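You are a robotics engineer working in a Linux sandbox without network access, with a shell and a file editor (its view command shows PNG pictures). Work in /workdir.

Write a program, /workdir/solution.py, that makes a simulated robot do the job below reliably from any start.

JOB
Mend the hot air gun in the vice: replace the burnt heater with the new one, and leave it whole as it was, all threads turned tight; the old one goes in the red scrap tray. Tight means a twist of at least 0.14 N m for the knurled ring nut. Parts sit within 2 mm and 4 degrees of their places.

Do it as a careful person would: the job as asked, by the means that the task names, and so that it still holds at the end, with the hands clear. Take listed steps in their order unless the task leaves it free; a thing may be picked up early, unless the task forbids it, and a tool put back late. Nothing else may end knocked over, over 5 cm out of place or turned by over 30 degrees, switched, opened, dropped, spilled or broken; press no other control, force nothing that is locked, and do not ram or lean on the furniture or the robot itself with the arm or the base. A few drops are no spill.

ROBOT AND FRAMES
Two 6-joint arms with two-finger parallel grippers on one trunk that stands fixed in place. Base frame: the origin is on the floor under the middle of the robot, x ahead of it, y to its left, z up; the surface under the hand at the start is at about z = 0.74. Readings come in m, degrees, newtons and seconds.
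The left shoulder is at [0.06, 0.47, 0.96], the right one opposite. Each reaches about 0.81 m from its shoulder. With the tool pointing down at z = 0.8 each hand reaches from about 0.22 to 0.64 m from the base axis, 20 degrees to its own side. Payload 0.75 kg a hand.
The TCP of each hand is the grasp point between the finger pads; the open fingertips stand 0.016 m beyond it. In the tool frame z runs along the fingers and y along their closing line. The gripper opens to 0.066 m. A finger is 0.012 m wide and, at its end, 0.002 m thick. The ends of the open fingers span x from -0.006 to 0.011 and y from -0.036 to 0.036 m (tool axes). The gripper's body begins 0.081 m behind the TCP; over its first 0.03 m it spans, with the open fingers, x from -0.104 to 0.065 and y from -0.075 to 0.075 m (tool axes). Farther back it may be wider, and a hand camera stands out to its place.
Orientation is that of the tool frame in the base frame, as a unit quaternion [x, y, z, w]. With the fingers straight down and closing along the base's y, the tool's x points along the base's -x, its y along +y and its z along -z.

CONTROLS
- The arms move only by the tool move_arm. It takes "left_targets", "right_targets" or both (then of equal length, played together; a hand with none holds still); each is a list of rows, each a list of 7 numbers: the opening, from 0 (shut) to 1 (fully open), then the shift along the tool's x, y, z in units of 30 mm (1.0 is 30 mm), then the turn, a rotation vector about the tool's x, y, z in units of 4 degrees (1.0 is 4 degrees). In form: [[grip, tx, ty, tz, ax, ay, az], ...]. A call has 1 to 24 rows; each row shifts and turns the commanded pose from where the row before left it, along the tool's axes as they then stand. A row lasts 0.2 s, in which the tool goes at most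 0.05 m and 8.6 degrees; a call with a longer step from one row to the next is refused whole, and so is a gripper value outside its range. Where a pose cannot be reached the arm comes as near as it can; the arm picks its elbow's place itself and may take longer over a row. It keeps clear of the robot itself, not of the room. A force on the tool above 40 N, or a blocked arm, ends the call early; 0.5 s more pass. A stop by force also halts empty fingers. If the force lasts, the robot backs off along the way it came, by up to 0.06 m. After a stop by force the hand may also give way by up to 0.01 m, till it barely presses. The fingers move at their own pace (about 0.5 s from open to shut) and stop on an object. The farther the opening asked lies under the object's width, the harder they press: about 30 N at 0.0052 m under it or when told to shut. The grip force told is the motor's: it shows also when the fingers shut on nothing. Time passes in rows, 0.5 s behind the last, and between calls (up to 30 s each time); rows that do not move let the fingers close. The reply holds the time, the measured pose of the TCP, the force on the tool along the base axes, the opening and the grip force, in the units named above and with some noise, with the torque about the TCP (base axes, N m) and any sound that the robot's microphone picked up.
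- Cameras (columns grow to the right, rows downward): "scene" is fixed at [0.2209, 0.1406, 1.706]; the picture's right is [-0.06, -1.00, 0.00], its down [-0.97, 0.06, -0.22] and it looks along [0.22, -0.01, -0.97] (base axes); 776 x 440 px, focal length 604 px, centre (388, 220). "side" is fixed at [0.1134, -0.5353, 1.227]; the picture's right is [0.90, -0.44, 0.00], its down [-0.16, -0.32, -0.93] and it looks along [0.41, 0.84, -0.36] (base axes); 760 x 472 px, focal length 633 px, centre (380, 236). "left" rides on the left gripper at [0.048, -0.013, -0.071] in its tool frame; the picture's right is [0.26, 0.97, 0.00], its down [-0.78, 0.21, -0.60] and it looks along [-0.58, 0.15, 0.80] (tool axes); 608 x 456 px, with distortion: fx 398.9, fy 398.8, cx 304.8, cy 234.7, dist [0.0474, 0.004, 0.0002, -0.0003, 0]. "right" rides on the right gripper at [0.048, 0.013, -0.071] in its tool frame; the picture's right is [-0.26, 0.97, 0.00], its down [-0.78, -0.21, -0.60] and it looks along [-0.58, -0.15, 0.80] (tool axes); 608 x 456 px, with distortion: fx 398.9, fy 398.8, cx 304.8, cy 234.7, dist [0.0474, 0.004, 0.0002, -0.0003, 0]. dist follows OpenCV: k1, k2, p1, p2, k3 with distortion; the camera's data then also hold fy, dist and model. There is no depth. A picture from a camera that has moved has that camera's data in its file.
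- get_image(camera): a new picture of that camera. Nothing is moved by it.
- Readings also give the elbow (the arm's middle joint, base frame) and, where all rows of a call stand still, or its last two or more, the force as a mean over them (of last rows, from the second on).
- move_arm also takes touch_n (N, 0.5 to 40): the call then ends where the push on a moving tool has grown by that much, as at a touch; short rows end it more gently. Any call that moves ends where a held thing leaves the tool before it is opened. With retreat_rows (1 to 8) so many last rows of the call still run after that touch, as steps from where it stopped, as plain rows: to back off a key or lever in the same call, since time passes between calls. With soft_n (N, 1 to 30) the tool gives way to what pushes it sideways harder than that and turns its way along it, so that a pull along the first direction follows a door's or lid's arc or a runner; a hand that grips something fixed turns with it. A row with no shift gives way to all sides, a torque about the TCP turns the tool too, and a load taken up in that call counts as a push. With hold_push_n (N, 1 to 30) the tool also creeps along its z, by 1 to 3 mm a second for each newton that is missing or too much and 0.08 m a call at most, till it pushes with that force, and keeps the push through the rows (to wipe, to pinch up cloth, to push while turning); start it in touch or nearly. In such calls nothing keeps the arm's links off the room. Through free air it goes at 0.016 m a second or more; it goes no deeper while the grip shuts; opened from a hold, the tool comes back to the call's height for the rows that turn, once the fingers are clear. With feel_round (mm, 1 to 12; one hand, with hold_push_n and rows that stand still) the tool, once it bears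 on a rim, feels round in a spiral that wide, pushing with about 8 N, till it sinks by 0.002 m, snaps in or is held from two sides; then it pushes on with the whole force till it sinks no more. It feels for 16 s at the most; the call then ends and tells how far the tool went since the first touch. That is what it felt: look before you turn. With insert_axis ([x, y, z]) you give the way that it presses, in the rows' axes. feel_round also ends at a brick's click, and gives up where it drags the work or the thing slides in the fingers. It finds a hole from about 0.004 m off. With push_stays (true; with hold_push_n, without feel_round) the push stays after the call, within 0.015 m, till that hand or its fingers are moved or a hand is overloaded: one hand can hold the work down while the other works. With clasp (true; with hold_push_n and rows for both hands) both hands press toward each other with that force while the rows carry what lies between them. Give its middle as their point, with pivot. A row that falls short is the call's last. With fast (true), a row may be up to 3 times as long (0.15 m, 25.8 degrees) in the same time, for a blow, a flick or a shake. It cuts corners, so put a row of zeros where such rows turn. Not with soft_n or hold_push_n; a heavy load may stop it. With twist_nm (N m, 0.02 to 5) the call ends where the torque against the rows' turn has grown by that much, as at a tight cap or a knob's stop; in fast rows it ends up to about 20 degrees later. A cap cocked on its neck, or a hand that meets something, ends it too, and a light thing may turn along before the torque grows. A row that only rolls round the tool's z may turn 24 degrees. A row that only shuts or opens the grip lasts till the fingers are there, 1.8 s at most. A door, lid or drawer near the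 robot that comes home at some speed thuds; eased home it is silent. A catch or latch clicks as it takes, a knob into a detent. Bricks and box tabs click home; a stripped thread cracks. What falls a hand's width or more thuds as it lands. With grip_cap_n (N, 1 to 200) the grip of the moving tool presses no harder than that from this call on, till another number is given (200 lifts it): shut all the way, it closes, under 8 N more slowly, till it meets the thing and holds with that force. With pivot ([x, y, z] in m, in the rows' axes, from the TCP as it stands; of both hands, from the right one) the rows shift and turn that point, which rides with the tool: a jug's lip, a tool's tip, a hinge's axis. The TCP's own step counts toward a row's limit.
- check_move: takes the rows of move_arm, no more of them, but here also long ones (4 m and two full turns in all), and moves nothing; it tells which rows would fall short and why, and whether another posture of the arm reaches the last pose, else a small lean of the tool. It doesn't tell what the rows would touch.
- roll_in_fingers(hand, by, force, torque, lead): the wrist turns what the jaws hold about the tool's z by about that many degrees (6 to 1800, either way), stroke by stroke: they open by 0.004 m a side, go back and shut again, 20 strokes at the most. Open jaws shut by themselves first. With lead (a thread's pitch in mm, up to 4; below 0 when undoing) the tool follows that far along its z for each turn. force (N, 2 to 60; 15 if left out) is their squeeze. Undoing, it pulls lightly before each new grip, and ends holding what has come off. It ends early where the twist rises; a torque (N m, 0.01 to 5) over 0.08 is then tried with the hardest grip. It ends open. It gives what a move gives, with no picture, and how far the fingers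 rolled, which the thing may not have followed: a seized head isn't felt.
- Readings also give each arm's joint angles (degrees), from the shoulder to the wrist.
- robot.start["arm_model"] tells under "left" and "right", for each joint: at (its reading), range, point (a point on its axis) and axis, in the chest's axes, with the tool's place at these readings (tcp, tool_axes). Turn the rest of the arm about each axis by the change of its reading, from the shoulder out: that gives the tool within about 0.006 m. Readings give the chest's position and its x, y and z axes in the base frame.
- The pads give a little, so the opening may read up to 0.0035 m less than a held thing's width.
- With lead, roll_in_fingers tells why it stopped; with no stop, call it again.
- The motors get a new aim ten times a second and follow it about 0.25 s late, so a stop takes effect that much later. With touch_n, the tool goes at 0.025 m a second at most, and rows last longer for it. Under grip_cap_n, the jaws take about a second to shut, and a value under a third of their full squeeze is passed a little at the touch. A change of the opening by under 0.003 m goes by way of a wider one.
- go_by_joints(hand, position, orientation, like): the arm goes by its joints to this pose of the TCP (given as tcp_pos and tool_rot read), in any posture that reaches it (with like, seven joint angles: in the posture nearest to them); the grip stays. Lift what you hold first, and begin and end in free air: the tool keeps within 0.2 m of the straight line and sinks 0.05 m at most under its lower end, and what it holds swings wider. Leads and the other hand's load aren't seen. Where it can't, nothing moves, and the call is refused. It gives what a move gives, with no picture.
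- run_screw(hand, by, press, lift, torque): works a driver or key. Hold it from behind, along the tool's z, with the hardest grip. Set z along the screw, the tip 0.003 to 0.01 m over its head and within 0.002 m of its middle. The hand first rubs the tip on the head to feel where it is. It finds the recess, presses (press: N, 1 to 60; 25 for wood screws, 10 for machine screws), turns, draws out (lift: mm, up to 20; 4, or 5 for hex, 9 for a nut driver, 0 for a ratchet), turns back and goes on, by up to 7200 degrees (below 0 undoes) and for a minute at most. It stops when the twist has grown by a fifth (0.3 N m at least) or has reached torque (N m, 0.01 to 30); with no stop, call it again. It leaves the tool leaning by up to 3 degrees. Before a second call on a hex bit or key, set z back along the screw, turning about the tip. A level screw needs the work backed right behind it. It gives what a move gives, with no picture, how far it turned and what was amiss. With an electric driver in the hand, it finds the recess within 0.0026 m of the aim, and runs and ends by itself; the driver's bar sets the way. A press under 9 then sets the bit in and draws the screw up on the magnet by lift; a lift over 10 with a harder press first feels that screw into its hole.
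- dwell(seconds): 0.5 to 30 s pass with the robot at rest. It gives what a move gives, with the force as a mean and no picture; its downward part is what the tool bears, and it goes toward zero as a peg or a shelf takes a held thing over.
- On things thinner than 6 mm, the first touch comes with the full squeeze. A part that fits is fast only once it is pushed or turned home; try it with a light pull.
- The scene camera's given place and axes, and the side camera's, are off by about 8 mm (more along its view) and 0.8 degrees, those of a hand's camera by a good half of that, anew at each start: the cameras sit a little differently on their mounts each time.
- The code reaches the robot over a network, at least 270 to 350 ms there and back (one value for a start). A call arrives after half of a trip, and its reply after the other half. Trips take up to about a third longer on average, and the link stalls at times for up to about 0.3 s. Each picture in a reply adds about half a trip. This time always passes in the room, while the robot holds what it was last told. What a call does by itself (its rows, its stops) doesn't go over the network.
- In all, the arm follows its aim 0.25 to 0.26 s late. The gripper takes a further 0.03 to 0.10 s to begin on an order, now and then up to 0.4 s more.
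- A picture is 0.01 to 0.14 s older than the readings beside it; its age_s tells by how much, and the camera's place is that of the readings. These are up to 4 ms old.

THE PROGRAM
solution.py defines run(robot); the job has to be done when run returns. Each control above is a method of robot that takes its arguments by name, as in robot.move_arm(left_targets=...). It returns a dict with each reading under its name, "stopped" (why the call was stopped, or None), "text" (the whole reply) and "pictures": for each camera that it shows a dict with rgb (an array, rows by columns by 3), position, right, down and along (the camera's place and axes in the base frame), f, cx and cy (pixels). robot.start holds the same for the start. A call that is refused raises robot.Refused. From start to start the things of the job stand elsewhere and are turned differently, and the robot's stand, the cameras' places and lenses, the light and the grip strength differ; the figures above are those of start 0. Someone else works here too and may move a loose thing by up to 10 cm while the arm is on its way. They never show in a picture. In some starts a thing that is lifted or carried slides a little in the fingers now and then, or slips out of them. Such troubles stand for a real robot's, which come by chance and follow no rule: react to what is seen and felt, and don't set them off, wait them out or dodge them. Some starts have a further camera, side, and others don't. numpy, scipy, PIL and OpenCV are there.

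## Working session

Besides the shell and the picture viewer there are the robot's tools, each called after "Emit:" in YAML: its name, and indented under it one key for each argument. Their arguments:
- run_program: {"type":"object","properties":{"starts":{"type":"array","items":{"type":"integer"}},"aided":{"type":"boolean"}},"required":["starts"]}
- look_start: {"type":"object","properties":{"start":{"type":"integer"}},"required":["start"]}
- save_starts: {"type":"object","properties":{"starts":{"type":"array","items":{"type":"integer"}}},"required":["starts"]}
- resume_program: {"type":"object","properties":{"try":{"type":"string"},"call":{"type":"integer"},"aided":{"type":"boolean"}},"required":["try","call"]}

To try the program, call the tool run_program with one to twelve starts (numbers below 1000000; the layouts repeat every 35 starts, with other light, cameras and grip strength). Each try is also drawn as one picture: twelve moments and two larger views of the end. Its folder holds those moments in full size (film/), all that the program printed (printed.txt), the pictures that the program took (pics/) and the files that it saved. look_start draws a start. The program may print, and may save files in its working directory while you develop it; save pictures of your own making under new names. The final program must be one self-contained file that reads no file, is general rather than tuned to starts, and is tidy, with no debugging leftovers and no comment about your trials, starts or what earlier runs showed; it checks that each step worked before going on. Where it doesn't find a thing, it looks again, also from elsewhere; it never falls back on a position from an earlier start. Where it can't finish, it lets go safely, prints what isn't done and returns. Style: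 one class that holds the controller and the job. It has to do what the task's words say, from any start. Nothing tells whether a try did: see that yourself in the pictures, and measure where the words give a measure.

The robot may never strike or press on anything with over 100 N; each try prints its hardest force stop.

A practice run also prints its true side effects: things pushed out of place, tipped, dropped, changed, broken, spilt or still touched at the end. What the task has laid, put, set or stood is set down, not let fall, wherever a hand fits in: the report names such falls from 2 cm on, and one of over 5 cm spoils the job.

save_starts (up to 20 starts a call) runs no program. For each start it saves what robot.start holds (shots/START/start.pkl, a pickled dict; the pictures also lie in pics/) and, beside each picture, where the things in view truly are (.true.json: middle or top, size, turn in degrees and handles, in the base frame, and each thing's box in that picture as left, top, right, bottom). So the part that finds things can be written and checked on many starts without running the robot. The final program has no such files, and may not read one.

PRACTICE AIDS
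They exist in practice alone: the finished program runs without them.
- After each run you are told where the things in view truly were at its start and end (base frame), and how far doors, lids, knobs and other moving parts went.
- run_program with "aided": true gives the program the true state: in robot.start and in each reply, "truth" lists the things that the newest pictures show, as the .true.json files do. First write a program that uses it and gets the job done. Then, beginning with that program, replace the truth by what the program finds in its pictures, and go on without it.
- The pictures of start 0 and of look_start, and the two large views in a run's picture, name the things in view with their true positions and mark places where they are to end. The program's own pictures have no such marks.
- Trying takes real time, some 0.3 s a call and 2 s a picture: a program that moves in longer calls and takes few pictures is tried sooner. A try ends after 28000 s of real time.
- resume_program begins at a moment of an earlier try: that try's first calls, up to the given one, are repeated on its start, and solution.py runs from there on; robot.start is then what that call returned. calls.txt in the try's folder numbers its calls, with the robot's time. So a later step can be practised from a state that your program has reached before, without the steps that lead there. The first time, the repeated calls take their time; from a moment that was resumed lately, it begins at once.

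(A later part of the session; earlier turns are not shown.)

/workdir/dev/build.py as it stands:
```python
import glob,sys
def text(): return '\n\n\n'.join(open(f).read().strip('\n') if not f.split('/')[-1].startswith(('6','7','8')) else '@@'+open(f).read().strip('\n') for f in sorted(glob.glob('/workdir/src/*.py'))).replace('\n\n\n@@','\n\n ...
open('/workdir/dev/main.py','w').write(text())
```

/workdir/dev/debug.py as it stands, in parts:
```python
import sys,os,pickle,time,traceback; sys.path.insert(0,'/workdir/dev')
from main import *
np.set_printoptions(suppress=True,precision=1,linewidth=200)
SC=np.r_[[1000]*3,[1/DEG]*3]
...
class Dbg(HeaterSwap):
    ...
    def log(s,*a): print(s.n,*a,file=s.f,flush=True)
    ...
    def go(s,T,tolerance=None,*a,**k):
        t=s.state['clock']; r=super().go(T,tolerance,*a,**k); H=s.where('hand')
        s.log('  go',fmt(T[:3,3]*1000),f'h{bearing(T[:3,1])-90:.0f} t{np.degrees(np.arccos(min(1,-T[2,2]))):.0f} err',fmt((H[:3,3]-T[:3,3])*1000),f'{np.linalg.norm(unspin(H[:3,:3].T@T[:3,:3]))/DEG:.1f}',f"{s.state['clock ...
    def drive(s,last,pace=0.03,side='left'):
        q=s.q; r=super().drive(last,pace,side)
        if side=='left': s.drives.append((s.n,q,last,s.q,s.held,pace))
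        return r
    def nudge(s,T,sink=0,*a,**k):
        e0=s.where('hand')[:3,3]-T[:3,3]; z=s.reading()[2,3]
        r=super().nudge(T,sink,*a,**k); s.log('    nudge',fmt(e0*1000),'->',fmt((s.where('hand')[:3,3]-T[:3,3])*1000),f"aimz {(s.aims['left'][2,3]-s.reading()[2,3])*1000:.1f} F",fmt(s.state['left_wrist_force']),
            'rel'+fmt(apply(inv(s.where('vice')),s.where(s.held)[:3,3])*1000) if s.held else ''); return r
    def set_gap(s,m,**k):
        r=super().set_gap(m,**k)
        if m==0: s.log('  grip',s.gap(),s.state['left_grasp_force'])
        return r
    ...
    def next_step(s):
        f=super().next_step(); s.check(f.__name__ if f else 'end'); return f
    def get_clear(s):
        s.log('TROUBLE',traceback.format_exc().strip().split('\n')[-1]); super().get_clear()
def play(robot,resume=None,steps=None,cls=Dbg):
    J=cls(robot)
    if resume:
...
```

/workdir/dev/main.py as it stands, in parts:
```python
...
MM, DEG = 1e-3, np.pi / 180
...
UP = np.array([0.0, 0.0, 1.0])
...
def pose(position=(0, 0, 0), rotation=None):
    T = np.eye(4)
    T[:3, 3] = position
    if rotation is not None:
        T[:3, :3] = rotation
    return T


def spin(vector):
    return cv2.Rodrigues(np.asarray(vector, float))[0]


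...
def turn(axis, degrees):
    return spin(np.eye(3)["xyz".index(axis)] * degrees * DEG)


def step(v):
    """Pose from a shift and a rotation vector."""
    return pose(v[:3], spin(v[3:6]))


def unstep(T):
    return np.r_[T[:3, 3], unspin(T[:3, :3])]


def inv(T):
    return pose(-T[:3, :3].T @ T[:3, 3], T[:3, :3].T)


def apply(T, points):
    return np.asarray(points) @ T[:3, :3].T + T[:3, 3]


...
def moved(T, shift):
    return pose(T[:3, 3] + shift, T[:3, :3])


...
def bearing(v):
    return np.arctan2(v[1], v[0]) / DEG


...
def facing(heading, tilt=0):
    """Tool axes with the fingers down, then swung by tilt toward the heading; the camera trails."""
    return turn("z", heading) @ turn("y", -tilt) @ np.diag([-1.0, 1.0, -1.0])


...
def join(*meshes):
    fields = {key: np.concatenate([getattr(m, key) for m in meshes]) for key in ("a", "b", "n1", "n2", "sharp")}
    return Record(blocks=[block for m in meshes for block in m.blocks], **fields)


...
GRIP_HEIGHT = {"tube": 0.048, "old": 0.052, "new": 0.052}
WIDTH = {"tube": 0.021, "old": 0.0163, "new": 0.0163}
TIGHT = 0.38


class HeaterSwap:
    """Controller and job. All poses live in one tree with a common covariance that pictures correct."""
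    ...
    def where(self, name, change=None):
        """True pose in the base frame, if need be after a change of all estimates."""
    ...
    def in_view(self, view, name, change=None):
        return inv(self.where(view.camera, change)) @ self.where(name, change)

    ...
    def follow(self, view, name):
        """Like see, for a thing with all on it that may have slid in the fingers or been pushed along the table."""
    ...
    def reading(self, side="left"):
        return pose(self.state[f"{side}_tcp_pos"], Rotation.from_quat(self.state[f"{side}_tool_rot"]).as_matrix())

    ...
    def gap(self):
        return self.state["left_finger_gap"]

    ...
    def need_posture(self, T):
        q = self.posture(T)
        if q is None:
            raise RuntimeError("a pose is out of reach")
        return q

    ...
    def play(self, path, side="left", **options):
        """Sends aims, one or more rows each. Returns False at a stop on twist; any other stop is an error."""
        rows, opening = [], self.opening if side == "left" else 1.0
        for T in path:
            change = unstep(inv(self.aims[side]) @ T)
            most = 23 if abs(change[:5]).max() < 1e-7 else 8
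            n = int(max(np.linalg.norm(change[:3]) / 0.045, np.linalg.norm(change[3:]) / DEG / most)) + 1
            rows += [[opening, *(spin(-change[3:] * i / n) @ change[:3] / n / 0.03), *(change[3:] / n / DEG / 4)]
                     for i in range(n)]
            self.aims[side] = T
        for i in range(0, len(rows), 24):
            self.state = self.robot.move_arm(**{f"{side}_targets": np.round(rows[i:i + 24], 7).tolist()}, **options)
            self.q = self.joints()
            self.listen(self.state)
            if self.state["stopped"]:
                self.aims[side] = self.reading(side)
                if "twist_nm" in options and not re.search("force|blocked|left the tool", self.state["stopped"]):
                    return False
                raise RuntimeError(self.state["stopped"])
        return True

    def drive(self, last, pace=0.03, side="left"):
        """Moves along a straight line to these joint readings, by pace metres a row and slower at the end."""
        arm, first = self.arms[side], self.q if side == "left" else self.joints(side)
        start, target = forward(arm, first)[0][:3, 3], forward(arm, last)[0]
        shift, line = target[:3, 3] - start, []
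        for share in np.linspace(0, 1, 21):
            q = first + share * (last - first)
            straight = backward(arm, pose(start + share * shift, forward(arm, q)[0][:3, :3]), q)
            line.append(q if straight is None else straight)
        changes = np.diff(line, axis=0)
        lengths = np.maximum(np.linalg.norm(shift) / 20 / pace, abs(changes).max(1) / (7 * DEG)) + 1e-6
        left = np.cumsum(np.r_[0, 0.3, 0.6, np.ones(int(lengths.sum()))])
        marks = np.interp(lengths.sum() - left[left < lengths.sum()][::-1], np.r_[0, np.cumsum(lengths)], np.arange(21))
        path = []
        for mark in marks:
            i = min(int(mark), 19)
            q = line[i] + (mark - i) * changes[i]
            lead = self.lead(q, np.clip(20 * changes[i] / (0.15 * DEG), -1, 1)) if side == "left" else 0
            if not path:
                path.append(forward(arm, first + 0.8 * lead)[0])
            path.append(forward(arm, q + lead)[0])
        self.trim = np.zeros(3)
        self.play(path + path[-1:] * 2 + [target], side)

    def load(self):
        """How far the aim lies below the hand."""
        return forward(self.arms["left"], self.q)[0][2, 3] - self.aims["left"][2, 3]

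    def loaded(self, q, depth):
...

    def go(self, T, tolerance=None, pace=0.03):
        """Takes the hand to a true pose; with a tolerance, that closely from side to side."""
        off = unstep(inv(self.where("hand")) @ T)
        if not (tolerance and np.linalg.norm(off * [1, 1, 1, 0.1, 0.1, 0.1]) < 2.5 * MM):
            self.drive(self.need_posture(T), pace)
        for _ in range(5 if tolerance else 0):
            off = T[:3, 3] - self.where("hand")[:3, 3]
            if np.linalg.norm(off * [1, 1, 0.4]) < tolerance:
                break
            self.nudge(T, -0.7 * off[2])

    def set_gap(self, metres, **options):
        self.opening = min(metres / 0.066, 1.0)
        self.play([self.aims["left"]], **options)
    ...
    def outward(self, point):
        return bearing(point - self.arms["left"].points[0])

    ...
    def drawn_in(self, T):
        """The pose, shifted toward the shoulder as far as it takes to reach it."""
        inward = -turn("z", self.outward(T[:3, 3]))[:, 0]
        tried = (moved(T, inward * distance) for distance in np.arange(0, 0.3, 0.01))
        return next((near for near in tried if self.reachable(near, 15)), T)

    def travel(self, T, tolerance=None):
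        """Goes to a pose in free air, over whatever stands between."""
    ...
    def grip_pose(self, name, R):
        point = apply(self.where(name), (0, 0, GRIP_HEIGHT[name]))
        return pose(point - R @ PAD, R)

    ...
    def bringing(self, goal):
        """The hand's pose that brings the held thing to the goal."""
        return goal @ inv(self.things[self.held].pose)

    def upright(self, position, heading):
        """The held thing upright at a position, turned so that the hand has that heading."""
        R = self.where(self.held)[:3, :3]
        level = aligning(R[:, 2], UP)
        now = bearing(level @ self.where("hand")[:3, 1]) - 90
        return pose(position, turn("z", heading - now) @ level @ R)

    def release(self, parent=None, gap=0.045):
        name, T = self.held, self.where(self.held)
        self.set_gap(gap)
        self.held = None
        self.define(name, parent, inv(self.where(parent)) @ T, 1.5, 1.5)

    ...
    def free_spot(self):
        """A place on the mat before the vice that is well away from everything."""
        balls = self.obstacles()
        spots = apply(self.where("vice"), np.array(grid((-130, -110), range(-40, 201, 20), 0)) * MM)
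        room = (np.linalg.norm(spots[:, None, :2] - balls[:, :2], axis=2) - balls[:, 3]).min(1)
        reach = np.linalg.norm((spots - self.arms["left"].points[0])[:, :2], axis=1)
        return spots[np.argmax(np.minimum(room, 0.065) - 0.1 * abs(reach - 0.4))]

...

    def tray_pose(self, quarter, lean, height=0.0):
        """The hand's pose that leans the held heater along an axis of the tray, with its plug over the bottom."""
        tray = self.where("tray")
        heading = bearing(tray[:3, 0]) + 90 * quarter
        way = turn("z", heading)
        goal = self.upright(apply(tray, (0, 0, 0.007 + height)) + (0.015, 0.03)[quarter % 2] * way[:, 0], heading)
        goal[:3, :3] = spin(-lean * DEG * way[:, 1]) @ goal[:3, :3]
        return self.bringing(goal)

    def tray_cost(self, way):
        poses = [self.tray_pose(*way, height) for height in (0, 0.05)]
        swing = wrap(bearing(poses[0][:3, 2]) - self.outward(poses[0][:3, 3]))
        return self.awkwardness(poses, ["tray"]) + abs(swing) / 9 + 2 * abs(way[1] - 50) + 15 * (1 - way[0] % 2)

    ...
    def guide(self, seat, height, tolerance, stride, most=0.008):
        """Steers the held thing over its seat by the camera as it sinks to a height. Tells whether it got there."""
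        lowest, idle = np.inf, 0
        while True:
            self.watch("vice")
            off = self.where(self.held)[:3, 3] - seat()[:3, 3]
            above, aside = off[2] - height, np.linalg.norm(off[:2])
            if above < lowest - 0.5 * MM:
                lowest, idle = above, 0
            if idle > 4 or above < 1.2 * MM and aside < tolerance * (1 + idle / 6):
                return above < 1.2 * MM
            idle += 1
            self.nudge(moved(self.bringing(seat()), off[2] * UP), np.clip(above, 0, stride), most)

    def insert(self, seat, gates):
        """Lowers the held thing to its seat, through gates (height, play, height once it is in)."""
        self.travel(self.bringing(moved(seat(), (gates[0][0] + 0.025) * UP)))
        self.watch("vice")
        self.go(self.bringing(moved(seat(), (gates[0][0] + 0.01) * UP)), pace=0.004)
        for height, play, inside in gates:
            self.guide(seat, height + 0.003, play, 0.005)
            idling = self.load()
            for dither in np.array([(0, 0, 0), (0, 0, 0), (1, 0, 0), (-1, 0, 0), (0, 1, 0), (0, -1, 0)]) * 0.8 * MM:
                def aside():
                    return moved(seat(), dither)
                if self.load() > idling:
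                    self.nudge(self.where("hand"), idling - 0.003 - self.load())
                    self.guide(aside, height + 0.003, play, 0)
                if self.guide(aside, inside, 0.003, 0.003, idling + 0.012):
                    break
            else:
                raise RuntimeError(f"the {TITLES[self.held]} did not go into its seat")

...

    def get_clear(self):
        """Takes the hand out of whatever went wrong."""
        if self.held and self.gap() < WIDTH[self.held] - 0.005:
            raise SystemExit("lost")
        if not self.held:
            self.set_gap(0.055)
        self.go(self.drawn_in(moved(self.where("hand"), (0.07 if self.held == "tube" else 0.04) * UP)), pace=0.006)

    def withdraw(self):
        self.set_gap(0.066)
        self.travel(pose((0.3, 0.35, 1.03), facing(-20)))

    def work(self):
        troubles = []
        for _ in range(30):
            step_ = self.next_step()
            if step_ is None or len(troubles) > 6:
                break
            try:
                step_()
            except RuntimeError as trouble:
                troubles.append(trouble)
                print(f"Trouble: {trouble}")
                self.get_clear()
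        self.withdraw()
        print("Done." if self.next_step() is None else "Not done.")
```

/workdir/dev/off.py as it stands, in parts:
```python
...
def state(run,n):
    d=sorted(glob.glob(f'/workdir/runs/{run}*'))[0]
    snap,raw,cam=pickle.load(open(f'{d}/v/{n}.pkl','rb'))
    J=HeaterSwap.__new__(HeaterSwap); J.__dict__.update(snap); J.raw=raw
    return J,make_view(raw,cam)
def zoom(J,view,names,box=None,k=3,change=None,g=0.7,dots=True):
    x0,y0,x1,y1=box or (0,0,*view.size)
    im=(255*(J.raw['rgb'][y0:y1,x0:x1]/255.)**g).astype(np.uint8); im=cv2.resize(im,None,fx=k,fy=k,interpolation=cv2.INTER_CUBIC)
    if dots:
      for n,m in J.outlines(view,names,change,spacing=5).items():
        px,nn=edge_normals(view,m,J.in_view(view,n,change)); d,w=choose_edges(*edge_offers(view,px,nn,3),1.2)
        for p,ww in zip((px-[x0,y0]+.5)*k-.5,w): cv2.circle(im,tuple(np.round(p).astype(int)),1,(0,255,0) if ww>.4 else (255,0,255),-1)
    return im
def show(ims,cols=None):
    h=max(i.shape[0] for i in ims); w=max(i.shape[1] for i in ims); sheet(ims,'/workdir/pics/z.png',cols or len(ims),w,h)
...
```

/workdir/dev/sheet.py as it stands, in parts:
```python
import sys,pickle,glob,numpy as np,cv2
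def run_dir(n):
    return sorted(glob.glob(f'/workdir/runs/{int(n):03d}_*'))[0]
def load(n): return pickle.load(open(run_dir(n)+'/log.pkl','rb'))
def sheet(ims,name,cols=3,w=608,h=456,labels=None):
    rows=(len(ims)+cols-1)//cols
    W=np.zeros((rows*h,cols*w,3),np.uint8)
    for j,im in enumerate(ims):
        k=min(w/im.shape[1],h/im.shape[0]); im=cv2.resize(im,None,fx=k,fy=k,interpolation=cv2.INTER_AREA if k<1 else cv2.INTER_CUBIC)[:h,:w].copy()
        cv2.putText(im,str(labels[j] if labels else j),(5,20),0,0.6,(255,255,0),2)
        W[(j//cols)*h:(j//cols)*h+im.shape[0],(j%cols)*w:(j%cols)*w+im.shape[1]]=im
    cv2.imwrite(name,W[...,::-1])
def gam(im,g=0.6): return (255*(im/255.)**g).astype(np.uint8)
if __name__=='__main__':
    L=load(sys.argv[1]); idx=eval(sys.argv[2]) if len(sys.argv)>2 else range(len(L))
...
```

```bash
cd /workdir; grep ' new:' runs/022_start17/log.txt | grep 'H\[' | grep -o 'y-\?[0-9]* t' | tr -d '\n'; echo; cat > /tmp/rp2.py <<'E'
import sys,time; sys.path.insert(0,'/workdir/dev')
from off import *
def frames(run): return sorted({int(l.split()[0]) for l in open(f'/workdir/runs/{run}/log.txt') if ' new:' in l and ' H[' in l})
ims=[]
for run in [f'022_start{s}' for s in (5,14,17)]:
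    J,v=state(run,frames(run)[2]); print(run,inv(J.in_view(v,'new'))[:3,3]*1000); J.follow(v,'new')
    ims.append(zoom(J,v,['new'],(200,0,480,456),2))
show(ims)
E
python3 /tmp/rp2.py
```

```text
y-1 ty-2 ty-2 ty-2 ty-2 ty-2 ty-2 ty-2 ty-2 ty-2 ty-2 ty-3 t
022_start5 [-60.   14.9 100.6]
022_start14 [-59.4  58.7 101.5]
022_start17 [-48.5  82.4  62.2]
```

View /workdir/pics/z.png

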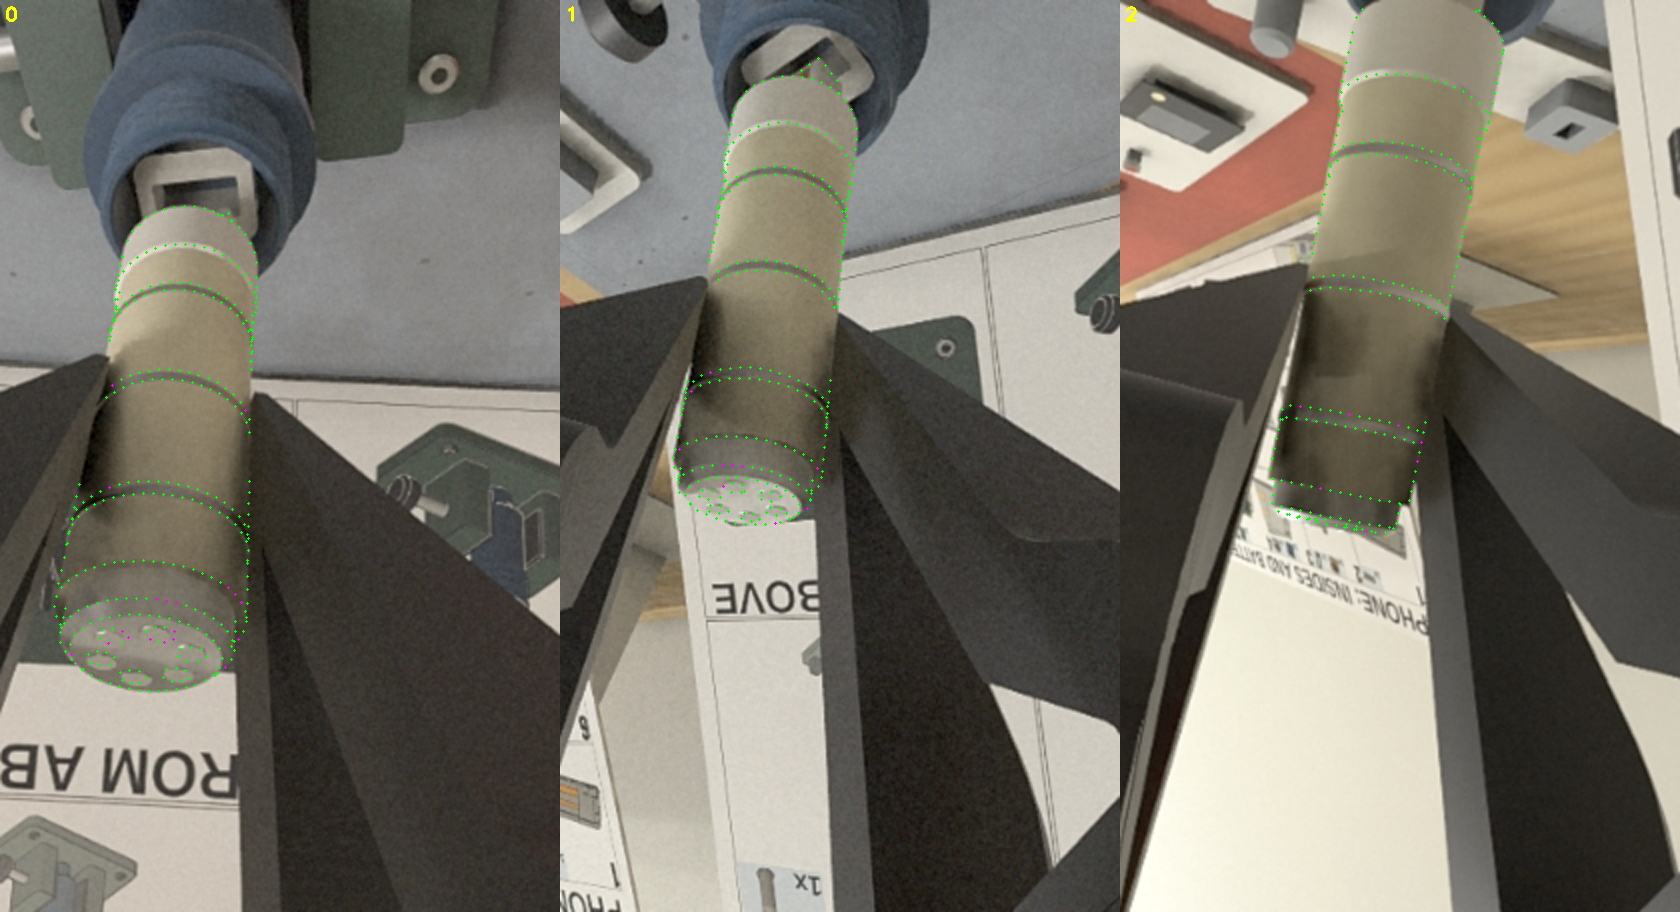

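```bash
cd /workdir; cat > dev/sub.py <<'E'
def sub(f,a,b):
    import glob
    f=glob.glob(f'/workdir/src/{f}*')[0]; s=open(f).read(); assert s.count(a)==1,(f,a,s.count(a)); open(f,'w').write(s.replace(a,b))
def between(f,a,b,new):
    import glob
    f=glob.glob(f'/workdir/src/{f}*')[0]; s=open(f).read(); i=s.index(a); j=s.index(b,i) if b else len(s); open(f,'w').write(s[:i]+new+s[j:])
E
python3 - <<'E'
import sys; sys.path.insert(0,'dev')
from sub import *
sub('70','''            self.state = self.robot.move_arm(**{f"{side}_targets": np.round(rows[i:i + 24], 7).tolist()}, **options)
''','''            try:
                self.state = self.robot.move_arm(**{f"{side}_targets": np.array(rows[i:i + 24]).tolist()}, **options)
            except self.robot.Refused as refusal:
                self.state = {**self.state, "stopped": f"blocked: {refusal}", "text": ""}
''')
sub('70','''        self.play(path + path[-1:] * 2 + [target], side)
''','''        self.play(path + path[-1:] * 2 + [target], side)
        if pace >= 0.01:
            # Rows are relative, so their sum drifts; in free air the hand itself shows where the aim lies.
            rest, most = unstep(inv(target) @ self.reading(side)), np.repeat([3 * MM, 0.7 * DEG], 3)
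            self.aims[side] = target @ step(0.3 * np.clip(rest, -most, most))
''')
between('70','    def go(','    def set_gap','''    def go(self, T, tolerance=None, pace=0.03):
        """Takes the hand to a true pose; with a tolerance, that closely from side to side."""
        for _ in range(6 if tolerance else 1):
            hand = self.where("hand")
            off = T[:3, 3] - hand[:3, 3]
            if not tolerance or np.linalg.norm(unstep(inv(hand) @ T) * np.repeat([1, 0.1], 3)) > 3.5 * MM:
                self.drive(self.need_posture(T), pace)
            elif np.linalg.norm(off * [1, 1, 0.4]) > tolerance:
                self.nudge(T, -0.7 * off[2])
            else:
                break

''')
sub('82','''        point = apply(self.where(name), (0, 0, GRIP_HEIGHT[name]))
''','''        """A tilted hand grips lower, so that its camera still sees the thing's foot."""
        point = apply(self.where(name), (0, 0, GRIP_HEIGHT[name] - 0.033 * (1 + R[2, 2])))
''')
sub('83','''            if idle > 4 or above < 1.2 * MM and''','''            if idle > 4 or above < -5 * MM or above < 1.2 * MM and''')
sub('83','np.clip(above, 0, stride)','np.clip(above, -1 * MM, stride)')
between('83','            for dither in','                if self.load() > idling','''            for x, y, twist in DITHERS[:6 if self.held == "tube" else None]:
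                def aside():
                    return seat() @ pose((x * MM, y * MM, 0), turn("z", twist))
''')
sub('50','TIGHT = 0.38\n','''TIGHT = 0.38
DITHERS = [(0, 0, 0), (0, 0, 0), (0.8, 0, 0), (-0.8, 0, 0), (0, 0.8, 0), (0, -0.8, 0),
           (0, 0, 6), (0, 0, -6), (0, 0, 12), (0, 0, -12)]
''')
between('82','    def tray_pose','    def tray_cost','''    def leaning(self, foot, heading, lean):
        """The hand's pose that leans the held heater back from a heading, with its plug at the foot."""
        goal = self.upright(foot, heading)
        goal[:3, :3] = spin(-lean * DEG * turn("z", heading)[:, 1]) @ goal[:3, :3]
        return self.bringing(goal)

    def tray_pose(self, quarter, lean, height=0.0):
        """The hand's pose that leans the held heater along an axis of the tray, with its plug over the bottom."""
        tray = self.where("tray")
        heading = bearing(tray[:3, 0]) + 90 * quarter
        ahead = (0.015, 0.03)[quarter % 2] * turn("z", heading)[:, 0]
        return self.leaning(apply(tray, (0, 0, 0.007 + height)) + ahead, heading, lean)

''')
between('84','    def get_clear',None,'''    def get_clear(self):
        """Takes the hand out of whatever went wrong."""
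        if self.held and self.gap() < WIDTH[self.held] - 0.005:
            raise SystemExit("lost")
        if not self.held:
            self.set_gap(0.055)
        self.go(self.drawn_in(moved(self.where("hand"), (0.07 if self.held == "tube" else 0.04) * UP)), pace=0.006)

    def put_down(self):
        """Stands the held tube, or lays the held heater, on the mat."""
        spot = self.free_spot()
        lean = 0 if self.held == "tube" else 45
        self.travel(self.leaning(spot + 0.03 * UP, self.outward(spot), lean))
        self.go(self.leaning(spot, self.outward(spot), lean), pace=0.004)
        self.release()
        self.go(moved(self.where("hand"), 0.07 * UP), pace=0.015)

    def withdraw(self):
        self.set_gap(0.066)
        self.travel(pose((0.3, 0.35, 1.03), facing(-20)))

    def attempt(self, action):
        try:
            action()
        except (RuntimeError, self.robot.Refused) as trouble:
            print(f"Trouble: {trouble}.")
            return False
        return True

    def work(self):
        begun = []
        while (action := self.next_step()) and begun.count(action) < 4:
            begun.append(action)
            if not self.attempt(action):
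                self.attempt(self.get_clear)
        if self.held:
            self.attempt(self.put_down)
        self.attempt(self.withdraw)
        left = [what for what, done in (("the burnt heater is not in the scrap tray", self.scrapped),
                                        ("the new heater is not fitted", self.snapped),
                                        ("the ring nut is not tight", self.thread == "tight")) if not done]
        print(f"Not done: {', '.join(left)}." if action else "Done.")
''')
open('src/90_run.py','w').write('''def run(robot):
    HeaterSwap(robot).work()
''')
s=open('dev/debug.py').read()
s=s.replace('''    def get_clear(s):
        s.log('TROUBLE',traceback.format_exc().strip().split('\\n')[-1]); super().get_clear()
''','''    def attempt(s,action):
        def f():
            try: action()
            except Exception as e: s.log('TROUBLE',action.__name__,e); raise
        return super().attempt(f)
''').replace("from main import *","from main import *\nimport main as _m")
open('dev/debug.py','w').write(s)
E
python3 dev/build.py; cat > solution.py <<'E'
import sys; sys.path.insert(0,'/workdir/dev')
from debug import play
def run(robot): play(robot)
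E
python3 -c "import solution"; grep -n "Refused" dev/debug.py
```

```text
10:    def __init__(s,r,owner): s._r=r; s._o=owner; s.start=r.start; s.Refused=getattr(r,'Refused',Exception)
```

Emit:
run_program:
  starts: [9,10,11,12,13,15,16,18,19,20]
  aided: true

```text
start 9: the program ran to its end; ended at 508 s after 231 calls; force stops 0; side effects: none; picture: runs/024_start9/film.png
truly, at the start (base frame, m): steel heater tube middle [0.455, 0.105, 0.891], turned -90.0 degrees; new heater middle [0.406, -0.074, 0.782], turned -87.0 degrees; knurled ring nut middle [0.455, 0.105, 0.85], turned -90.0 degrees; scrap top [0.465, 0.275, 0.744], turned -87.0 degrees; earpiece middle [0.373, -0.163, 0.754], turned -95.0 degrees; heater stand middle [0.406, -0.074, 0.753], turned -87.0 degrees; wide camera middle [0.433, -0.163, 0.755], turned -98.0 degrees; main camera middle [0.373, -0.225, 0.755], turned -84.0 degrees; red scrap tray middle [0.465, 0.275, 0.754], turned -87.0 degrees; main board middle [0.433, -0.221, 0.754], turned -87.0 degrees; front camera middle [0.373, -0.283, 0.754], turned -86.0 degrees; small parts board middle [0.445, -0.225, 0.746], turned -90.0 degrees; main board cover middle [0.505, -0.195, 0.752], turned -93.0 degrees; copper shield can middle [0.433, -0.283, 0.752], turned -94.0 degrees
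truly, at the end (base frame, m): steel heater tube middle [0.455, 0.105, 0.891], turned -88.0 degrees; new heater middle [0.455, 0.105, 0.871], turned -92.0 degrees; knurled ring nut middle [0.455, 0.105, 0.85], turned 106.0 degrees; burnt heater middle [0.462, 0.268, 0.753], turned -177.0 degrees; scrap top [0.466, 0.275, 0.744], turned -87.0 degrees; front camera middle [0.373, -0.283, 0.754], turned -86.0 degrees; red scrap tray middle [0.466, 0.275, 0.754], turned -87.0 degrees; main camera middle [0.373, -0.225, 0.755], turned -84.0 degrees; copper shield can middle [0.433, -0.283, 0.752], turned -94.0 degrees; main board middle [0.433, -0.221, 0.754], turned -87.0 degrees; earpiece middle [0.373, -0.163, 0.754], turned -95.0 degrees; empty phone frame middle [0.465, -0.45, 0.754], turned -90.0 degrees; small parts board middle [0.445, -0.225, 0.746], turned -90.0 degrees; wide camera middle [0.433, -0.163, 0.755], turned -98.0 degrees; vibration motor middle [0.505, -0.275, 0.754], turned -90.0 degrees; main board cover middle [0.505, -0.195, 0.752], turned -93.0 degrees
Done.

start 10: the program ran to its end; ended at 494 s after 228 calls; force stops 0; side effects: none; picture: runs/024_start10/film.png
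truly, at the start (base frame, m): steel heater tube middle [0.405, 0.105, 0.891], turned -90.0 degrees; new heater middle [0.325, -0.03, 0.782], turned -124.0 degrees; knurled ring nut middle [0.405, 0.105, 0.85], turned -90.0 degrees; scrap top [0.415, 0.275, 0.744], turned -87.0 degrees; heater stand middle [0.325, -0.03, 0.753], turned -124.0 degrees; wide camera middle [0.383, -0.163, 0.755], turned -98.0 degrees; earpiece middle [0.323, -0.163, 0.754], turned -95.0 degrees; main board middle [0.383, -0.221, 0.754], turned -87.0 degrees; main board cover middle [0.455, -0.195, 0.752], turned -93.0 degrees; main camera middle [0.323, -0.225, 0.755], turned -84.0 degrees; small parts board middle [0.395, -0.225, 0.746], turned -90.0 degrees; hot air gun leaflet middle [0.625, 0.136, 0.873], turned -94.0 degrees; front camera middle [0.323, -0.283, 0.754], turned -86.0 degrees; copper shield can middle [0.383, -0.283, 0.752], turned -94.0 degrees; vibration motor middle [0.455, -0.275, 0.754], turned -90.0 degrees; red scrap tray middle [0.415, 0.275, 0.754], turned -87.0 degrees
truly, at the end (base frame, m): steel heater tube middle [0.405, 0.105, 0.891], turned -89.0 degrees; new heater middle [0.405, 0.105, 0.871], turned -90.0 degrees; knurled ring nut middle [0.405, 0.105, 0.85], turned 107.0 degrees; burnt heater middle [0.413, 0.267, 0.753], turned -176.0 degrees; scrap top [0.416, 0.275, 0.744], turned -87.0 degrees; front camera middle [0.323, -0.283, 0.754], turned -86.0 degrees; red scrap tray middle [0.416, 0.275, 0.754], turned -87.0 degrees; copper shield can middle [0.383, -0.283, 0.752], turned -94.0 degrees; main camera middle [0.323, -0.225, 0.755], turned -84.0 degrees; main board middle [0.383, -0.221, 0.754], turned -87.0 degrees; empty phone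 frame middle [0.415, -0.45, 0.754], turned -90.0 degrees; earpiece middle [0.323, -0.163, 0.754], turned -95.0 degrees; small parts board middle [0.395, -0.225, 0.746], turned -90.0 degrees; vibration motor middle [0.455, -0.275, 0.754], turned -90.0 degrees; wide camera middle [0.383, -0.163, 0.755], turned -98.0 degrees; main board cover middle [0.455, -0.195, 0.752], turned -93.0 degrees
Done.

start 11: the program ran to its end; ended at 566 s after 243 calls; force stops 0; side effects: none; picture: runs/024_start11/film.png
truly, at the start (base frame, m): steel heater tube middle [0.455, 0.105, 0.891], turned -90.0 degrees; new heater middle [0.498, -0.026, 0.782], turned -91.0 degrees; knurled ring nut middle [0.455, 0.105, 0.85], turned -90.0 degrees; scrap top [0.465, 0.275, 0.744], turned -87.0 degrees; earpiece middle [0.373, -0.163, 0.754], turned -95.0 degrees; wide camera middle [0.433, -0.163, 0.755], turned -98.0 degrees; main camera middle [0.373, -0.225, 0.755], turned -84.0 degrees; main board middle [0.433, -0.221, 0.754], turned -87.0 degrees; heater stand middle [0.498, -0.026, 0.753], turned -91.0 degrees; small parts board middle [0.445, -0.225, 0.746], turned -90.0 degrees; main board cover middle [0.505, -0.195, 0.752], turned -93.0 degrees; front camera middle [0.373, -0.283, 0.754], turned -86.0 degrees; red scrap tray middle [0.465, 0.275, 0.754], turned -87.0 degrees; vibration motor middle [0.505, -0.275, 0.754], turned -90.0 degrees
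truly, at the end (base frame, m): steel heater tube middle [0.455, 0.106, 0.891], turned -94.0 degrees; new heater middle [0.455, 0.105, 0.871], turned -91.0 degrees; knurled ring nut middle [0.455, 0.105, 0.85], turned 126.0 degrees; burnt heater middle [0.461, 0.27, 0.753], turned -177.0 degrees; scrap top [0.465, 0.275, 0.744], turned -87.0 degrees; front camera middle [0.373, -0.283, 0.754], turned -86.0 degrees; red scrap tray middle [0.465, 0.275, 0.754], turned -87.0 degrees; main camera middle [0.373, -0.225, 0.755], turned -84.0 degrees; copper shield can middle [0.433, -0.283, 0.752], turned -94.0 degrees; main board middle [0.433, -0.221, 0.754], turned -87.0 degrees; earpiece middle [0.373, -0.163, 0.754], turned -95.0 degrees; empty phone frame middle [0.465, -0.45, 0.754], turned -90.0 degrees; small parts board middle [0.445, -0.225, 0.746], turned -90.0 degrees; wide camera middle [0.433, -0.163, 0.755], turned -98.0 degrees; vibration motor middle [0.505, -0.275, 0.754], turned -90.0 degrees; main board cover middle [0.505, -0.195, 0.752], turned -93.0 degrees
Done.

start 12: the program ran to its end; ended at 504 s after 235 calls; force stops 0; side effects: none; picture: runs/024_start12/film.png
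truly, at the start (base frame, m): steel heater tube middle [0.405, 0.105, 0.891], turned -90.0 degrees; new heater middle [0.312, -0.032, 0.782], turned -124.0 degrees; knurled ring nut middle [0.405, 0.105, 0.85], turned -90.0 degrees; scrap top [0.415, 0.275, 0.744], turned -87.0 degrees; heater stand middle [0.312, -0.032, 0.753], turned -124.0 degrees; earpiece middle [0.323, -0.163, 0.754], turned -95.0 degrees; wide camera middle [0.383, -0.163, 0.755], turned -98.0 degrees; main board middle [0.383, -0.221, 0.754], turned -87.0 degrees; main camera middle [0.323, -0.225, 0.755], turned -84.0 degrees; main board cover middle [0.455, -0.195, 0.752], turned -93.0 degrees; red scrap tray middle [0.415, 0.275, 0.754], turned -87.0 degrees; small parts board middle [0.395, -0.225, 0.746], turned -90.0 degrees; front camera middle [0.323, -0.283, 0.754], turned -86.0 degrees; copper shield can middle [0.383, -0.283, 0.752], turned -94.0 degrees; vibration motor middle [0.455, -0.275, 0.754], turned -90.0 degrees; hot air gun leaflet middle [0.653, 0.021, 0.873], turned -84.0 degrees
truly, at the end (base frame, m): steel heater tube middle [0.404, 0.105, 0.891], turned -90.0 degrees; new heater middle [0.405, 0.105, 0.871], turned -88.0 degrees; knurled ring nut middle [0.405, 0.105, 0.85], turned 108.0 degrees; burnt heater middle [0.414, 0.268, 0.753], turned -177.0 degrees; scrap top [0.416, 0.275, 0.744], turned -87.0 degrees; front camera middle [0.323, -0.283, 0.754], turned -86.0 degrees; red scrap tray middle [0.416, 0.275, 0.754], turned -87.0 degrees; main camera middle [0.323, -0.225, 0.755], turned -84.0 degrees; copper shield can middle [0.383, -0.283, 0.752], turned -94.0 degrees; main board middle [0.383, -0.221, 0.754], turned -87.0 degrees; empty phone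 frame middle [0.415, -0.45, 0.754], turned -90.0 degrees; earpiece middle [0.323, -0.163, 0.754], turned -95.0 degrees; small parts board middle [0.395, -0.225, 0.746], turned -90.0 degrees; vibration motor middle [0.455, -0.275, 0.754], turned -90.0 degrees; wide camera middle [0.383, -0.163, 0.755], turned -98.0 degrees; main board cover middle [0.455, -0.195, 0.752], turned -93.0 degrees
Done.

start 13: the program ran to its end; ended at 506 s after 229 calls; force stops 0; side effects: none; picture: runs/024_start13/film.png
truly, at the start (base frame, m): steel heater tube middle [0.455, 0.105, 0.891], turned -90.0 degrees; new heater middle [0.448, -0.049, 0.782], turned -85.0 degrees; knurled ring nut middle [0.455, 0.105, 0.85], turned -90.0 degrees; scrap top [0.465, 0.275, 0.744], turned -87.0 degrees; earpiece middle [0.373, -0.163, 0.754], turned -95.0 degrees; heater stand middle [0.448, -0.049, 0.753], turned -85.0 degrees; wide camera middle [0.433, -0.163, 0.755], turned -98.0 degrees; main camera middle [0.373, -0.225, 0.755], turned -84.0 degrees; main board middle [0.433, -0.221, 0.754], turned -87.0 degrees; small parts board middle [0.445, -0.225, 0.746], turned -90.0 degrees; front camera middle [0.373, -0.283, 0.754], turned -86.0 degrees; main board cover middle [0.505, -0.195, 0.752], turned -93.0 degrees; red scrap tray middle [0.465, 0.275, 0.754], turned -87.0 degrees; copper shield can middle [0.433, -0.283, 0.752], turned -94.0 degrees
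truly, at the end (base frame, m): steel heater tube middle [0.455, 0.104, 0.891], turned -87.0 degrees; new heater middle [0.455, 0.105, 0.871], turned -91.0 degrees; knurled ring nut middle [0.455, 0.105, 0.85], turned 100.0 degrees; burnt heater middle [0.462, 0.268, 0.753], turned -177.0 degrees; scrap top [0.467, 0.275, 0.744], turned -87.0 degrees; front camera middle [0.373, -0.283, 0.754], turned -86.0 degrees; main camera middle [0.373, -0.225, 0.755], turned -84.0 degrees; red scrap tray middle [0.467, 0.275, 0.754], turned -87.0 degrees; copper shield can middle [0.433, -0.283, 0.752], turned -94.0 degrees; main board middle [0.433, -0.221, 0.754], turned -87.0 degrees; earpiece middle [0.373, -0.163, 0.754], turned -95.0 degrees; empty phone frame middle [0.465, -0.45, 0.754], turned -90.0 degrees; small parts board middle [0.445, -0.225, 0.746], turned -90.0 degrees; vibration motor middle [0.505, -0.275, 0.754], turned -90.0 degrees; wide camera middle [0.433, -0.163, 0.755], turned -98.0 degrees; main board cover middle [0.505, -0.195, 0.752], turned -93.0 degrees
Done.

start 15: the program ran to its end; ended at 493 s after 233 calls; force stops 0; side effects: none; picture: runs/024_start15/film.png
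truly, at the start (base frame, m): steel heater tube middle [0.455, 0.105, 0.891], turned -90.0 degrees; new heater middle [0.438, -0.047, 0.782], turned -58.0 degrees; knurled ring nut middle [0.455, 0.105, 0.85], turned -90.0 degrees; scrap top [0.465, 0.275, 0.744], turned -87.0 degrees; red scrap tray middle [0.465, 0.275, 0.754], turned -87.0 degrees; earpiece middle [0.373, -0.163, 0.754], turned -95.0 degrees; heater stand middle [0.438, -0.047, 0.753], turned -58.0 degrees; wide camera middle [0.433, -0.163, 0.755], turned -98.0 degrees; main camera middle [0.373, -0.225, 0.755], turned -84.0 degrees; main board middle [0.433, -0.221, 0.754], turned -87.0 degrees; front camera middle [0.373, -0.283, 0.754], turned -86.0 degrees; small parts board middle [0.445, -0.225, 0.746], turned -90.0 degrees; main board cover middle [0.505, -0.195, 0.752], turned -93.0 degrees; copper shield can middle [0.433, -0.283, 0.752], turned -94.0 degrees; vibration motor middle [0.505, -0.275, 0.754], turned -90.0 degrees
truly, at the end (base frame, m): steel heater tube middle [0.455, 0.104, 0.891], turned -90.0 degrees; new heater middle [0.455, 0.105, 0.871], turned -87.0 degrees; knurled ring nut middle [0.455, 0.105, 0.85], turned 106.0 degrees; burnt heater middle [0.458, 0.268, 0.753], turned -176.0 degrees; scrap top [0.465, 0.275, 0.744], turned -87.0 degrees; front camera middle [0.373, -0.283, 0.754], turned -86.0 degrees; red scrap tray middle [0.465, 0.275, 0.754], turned -87.0 degrees; main camera middle [0.373, -0.225, 0.755], turned -84.0 degrees; copper shield can middle [0.433, -0.283, 0.752], turned -94.0 degrees; main board middle [0.433, -0.221, 0.754], turned -87.0 degrees; earpiece middle [0.373, -0.163, 0.754], turned -95.0 degrees; empty phone frame middle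 [0.465, -0.45, 0.754], turned -90.0 degrees; small parts board middle [0.445, -0.225, 0.746], turned -90.0 degrees; vibration motor middle [0.505, -0.275, 0.754], turned -90.0 degrees; wide camera middle [0.433, -0.163, 0.755], turned -98.0 degrees; main board cover middle [0.505, -0.195, 0.752], turned -93.0 degrees
Done.

start 16: the program ran to its end; ended at 526 s after 228 calls; force stops 0; side effects: none; picture: runs/024_start16/film.png
truly, at the start (base frame, m): steel heater tube middle [0.455, 0.105, 0.891], turned -90.0 degrees; new heater middle [0.357, -0.054, 0.782], turned -122.0 degrees; knurled ring nut middle [0.455, 0.105, 0.85], turned -90.0 degrees; scrap top [0.465, 0.275, 0.744], turned -87.0 degrees; heater stand middle [0.357, -0.054, 0.753], turned -122.0 degrees; earpiece middle [0.373, -0.163, 0.754], turned -95.0 degrees; wide camera middle [0.433, -0.163, 0.755], turned -98.0 degrees; main camera middle [0.373, -0.225, 0.755], turned -84.0 degrees; main board middle [0.433, -0.221, 0.754], turned -87.0 degrees; main board cover middle [0.505, -0.195, 0.752], turned -93.0 degrees; small parts board middle [0.445, -0.225, 0.746], turned -90.0 degrees; red scrap tray middle [0.465, 0.275, 0.754], turned -87.0 degrees; front camera middle [0.373, -0.283, 0.754], turned -86.0 degrees; copper shield can middle [0.433, -0.283, 0.752], turned -94.0 degrees; vibration motor middle [0.505, -0.275, 0.754], turned -90.0 degrees
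truly, at the end (base frame, m): steel heater tube middle [0.454, 0.105, 0.891], turned -90.0 degrees; new heater middle [0.455, 0.105, 0.871], turned -89.0 degrees; knurled ring nut middle [0.455, 0.105, 0.85], turned 102.0 degrees; burnt heater middle [0.461, 0.269, 0.753], turned -176.0 degrees; scrap top [0.465, 0.275, 0.744], turned -87.0 degrees; front camera middle [0.373, -0.283, 0.754], turned -86.0 degrees; red scrap tray middle [0.465, 0.275, 0.754], turned -87.0 degrees; main camera middle [0.373, -0.225, 0.755], turned -84.0 degrees; copper shield can middle [0.433, -0.283, 0.752], turned -94.0 degrees; main board middle [0.433, -0.221, 0.754], turned -87.0 degrees; earpiece middle [0.373, -0.163, 0.754], turned -95.0 degrees; empty phone frame middle [0.465, -0.45, 0.754], turned -90.0 degrees; small parts board middle [0.445, -0.225, 0.746], turned -90.0 degrees; vibration motor middle [0.505, -0.275, 0.754], turned -90.0 degrees; wide camera middle [0.433, -0.163, 0.755], turned -98.0 degrees; main board cover middle [0.505, -0.195, 0.752], turned -93.0 degrees
Done.

start 18: the program ran to its end; ended at 495 s after 239 calls; force stops 0; side effects: none; picture: runs/024_start18/film.png
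truly, at the start (base frame, m): steel heater tube middle [0.405, 0.155, 0.891], turned -90.0 degrees; new heater middle [0.357, 0.038, 0.782], turned -79.0 degrees; knurled ring nut middle [0.405, 0.155, 0.85], turned -90.0 degrees; scrap top [0.415, 0.325, 0.744], turned -87.0 degrees; earpiece middle [0.323, -0.113, 0.754], turned -95.0 degrees; heater stand middle [0.357, 0.038, 0.753], turned -79.0 degrees; wide camera middle [0.383, -0.113, 0.755], turned -98.0 degrees; main camera middle [0.323, -0.175, 0.755], turned -84.0 degrees; main board middle [0.383, -0.171, 0.754], turned -87.0 degrees; small parts board middle [0.395, -0.175, 0.746], turned -90.0 degrees; main board cover middle [0.455, -0.145, 0.752], turned -93.0 degrees; front camera middle [0.323, -0.233, 0.754], turned -86.0 degrees; copper shield can middle [0.383, -0.233, 0.752], turned -94.0 degrees; vibration motor middle [0.455, -0.225, 0.754], turned -90.0 degrees; red scrap tray middle [0.415, 0.325, 0.754], turned -87.0 degrees; hot air gun leaflet middle [0.627, 0.158, 0.873], turned -94.0 degrees
truly, at the end (base frame, m): steel heater tube middle [0.405, 0.155, 0.891], turned -87.0 degrees; new heater middle [0.405, 0.155, 0.871], turned -90.0 degrees; knurled ring nut middle [0.405, 0.155, 0.85], turned 103.0 degrees; burnt heater middle [0.407, 0.317, 0.753], turned -176.0 degrees; scrap top [0.415, 0.325, 0.744], turned -87.0 degrees; red scrap tray middle [0.415, 0.325, 0.754], turned -87.0 degrees; front camera middle [0.323, -0.233, 0.754], turned -86.0 degrees; empty phone frame middle [0.415, -0.4, 0.754], turned -90.0 degrees; copper shield can middle [0.383, -0.233, 0.752], turned -94.0 degrees; main camera middle [0.323, -0.175, 0.755], turned -84.0 degrees; main board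 middle [0.383, -0.171, 0.754], turned -87.0 degrees; vibration motor middle [0.455, -0.225, 0.754], turned -90.0 degrees; small parts board middle [0.395, -0.175, 0.746], turned -90.0 degrees; earpiece middle [0.323, -0.113, 0.754], turned -95.0 degrees; wide camera middle [0.383, -0.113, 0.755], turned -98.0 degrees; main board cover middle [0.455, -0.145, 0.752], turned -93.0 degrees
Done.

start 19: the program ran to its end; ended at 489 s after 232 calls; force stops 0; side effects: none; picture: runs/024_start19/film.png
truly, at the start (base frame, m): steel heater tube middle [0.405, 0.105, 0.891], turned -90.0 degrees; new heater middle [0.33, 0.001, 0.782], turned -122.0 degrees; knurled ring nut middle [0.405, 0.105, 0.85], turned -90.0 degrees; scrap top [0.415, 0.275, 0.744], turned -87.0 degrees; heater stand middle [0.33, 0.001, 0.753], turned -122.0 degrees; wide camera middle [0.383, -0.163, 0.755], turned -98.0 degrees; earpiece middle [0.323, -0.163, 0.754], turned -95.0 degrees; main board middle [0.383, -0.221, 0.754], turned -87.0 degrees; main board cover middle [0.455, -0.195, 0.752], turned -93.0 degrees; main camera middle [0.323, -0.225, 0.755], turned -84.0 degrees; small parts board middle [0.395, -0.225, 0.746], turned -90.0 degrees; front camera middle [0.323, -0.283, 0.754], turned -86.0 degrees; copper shield can middle [0.383, -0.283, 0.752], turned -94.0 degrees; vibration motor middle [0.455, -0.275, 0.754], turned -90.0 degrees; red scrap tray middle [0.415, 0.275, 0.754], turned -87.0 degrees; hot air gun leaflet middle [0.659, 0.164, 0.873], turned -79.0 degrees
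truly, at the end (base frame, m): steel heater tube middle [0.405, 0.105, 0.891], turned -92.0 degrees; new heater middle [0.405, 0.105, 0.871], turned -90.0 degrees; knurled ring nut middle [0.405, 0.105, 0.85], turned 83.0 degrees; burnt heater middle [0.413, 0.271, 0.753], turned -176.0 degrees; scrap top [0.416, 0.275, 0.744], turned -87.0 degrees; red scrap tray middle [0.416, 0.275, 0.754], turned -87.0 degrees; front camera middle [0.323, -0.283, 0.754], turned -86.0 degrees; copper shield can middle [0.383, -0.283, 0.752], turned -94.0 degrees; main camera middle [0.323, -0.225, 0.755], turned -84.0 degrees; empty phone frame middle [0.415, -0.45, 0.754], turned -90.0 degrees; main board middle [0.383, -0.221, 0.754], turned -87.0 degrees; small parts board middle [0.395, -0.225, 0.746], turned -90.0 degrees; earpiece middle [0.323, -0.163, 0.754], turned -95.0 degrees; vibration motor middle [0.455, -0.275, 0.754], turned -90.0 degrees; wide camera middle [0.383, -0.163, 0.755], turned -98.0 degrees; main board cover middle [0.455, -0.195, 0.752], turned -93.0 degrees
Done.

start 20: the program ran to its end; ended at 497 s after 226 calls; force stops 0; side effects: none; picture: runs/024_start20/film.png
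truly, at the start (base frame, m): steel heater tube middle [0.455, 0.105, 0.891], turned -90.0 degrees; new heater middle [0.395, -0.067, 0.782], turned -79.0 degrees; knurled ring nut middle [0.455, 0.105, 0.85], turned -90.0 degrees; scrap top [0.465, 0.275, 0.744], turned -87.0 degrees; earpiece middle [0.373, -0.163, 0.754], turned -95.0 degrees; heater stand middle [0.395, -0.067, 0.753], turned -79.0 degrees; wide camera middle [0.433, -0.163, 0.755], turned -98.0 degrees; main camera middle [0.373, -0.225, 0.755], turned -84.0 degrees; main board middle [0.433, -0.221, 0.754], turned -87.0 degrees; small parts board middle [0.445, -0.225, 0.746], turned -90.0 degrees; main board cover middle [0.505, -0.195, 0.752], turned -93.0 degrees; front camera middle [0.373, -0.283, 0.754], turned -86.0 degrees; copper shield can middle [0.433, -0.283, 0.752], turned -94.0 degrees; red scrap tray middle [0.465, 0.275, 0.754], turned -87.0 degrees; hot air gun leaflet middle [0.666, 0.123, 0.873], turned -90.0 degrees
truly, at the end (base frame, m): steel heater tube middle [0.454, 0.105, 0.891], turned -88.0 degrees; new heater middle [0.455, 0.105, 0.871], turned -90.0 degrees; knurled ring nut middle [0.455, 0.105, 0.85], turned 101.0 degrees; burnt heater middle [0.46, 0.269, 0.753], turned -177.0 degrees; scrap top [0.466, 0.275, 0.744], turned -87.0 degrees; front camera middle [0.373, -0.283, 0.754], turned -86.0 degrees; main camera middle [0.373, -0.225, 0.755], turned -84.0 degrees; red scrap tray middle [0.466, 0.275, 0.754], turned -87.0 degrees; copper shield can middle [0.433, -0.283, 0.752], turned -94.0 degrees; main board middle [0.433, -0.221, 0.754], turned -87.0 degrees; earpiece middle [0.373, -0.163, 0.754], turned -95.0 degrees; empty phone frame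 middle [0.465, -0.45, 0.754], turned -90.0 degrees; small parts board middle [0.445, -0.225, 0.746], turned -90.0 degrees; vibration motor middle [0.505, -0.275, 0.754], turned -90.0 degrees; wide camera middle [0.433, -0.163, 0.755], turned -98.0 degrees; main board cover middle [0.505, -0.195, 0.752], turned -93.0 degrees
Done.
```

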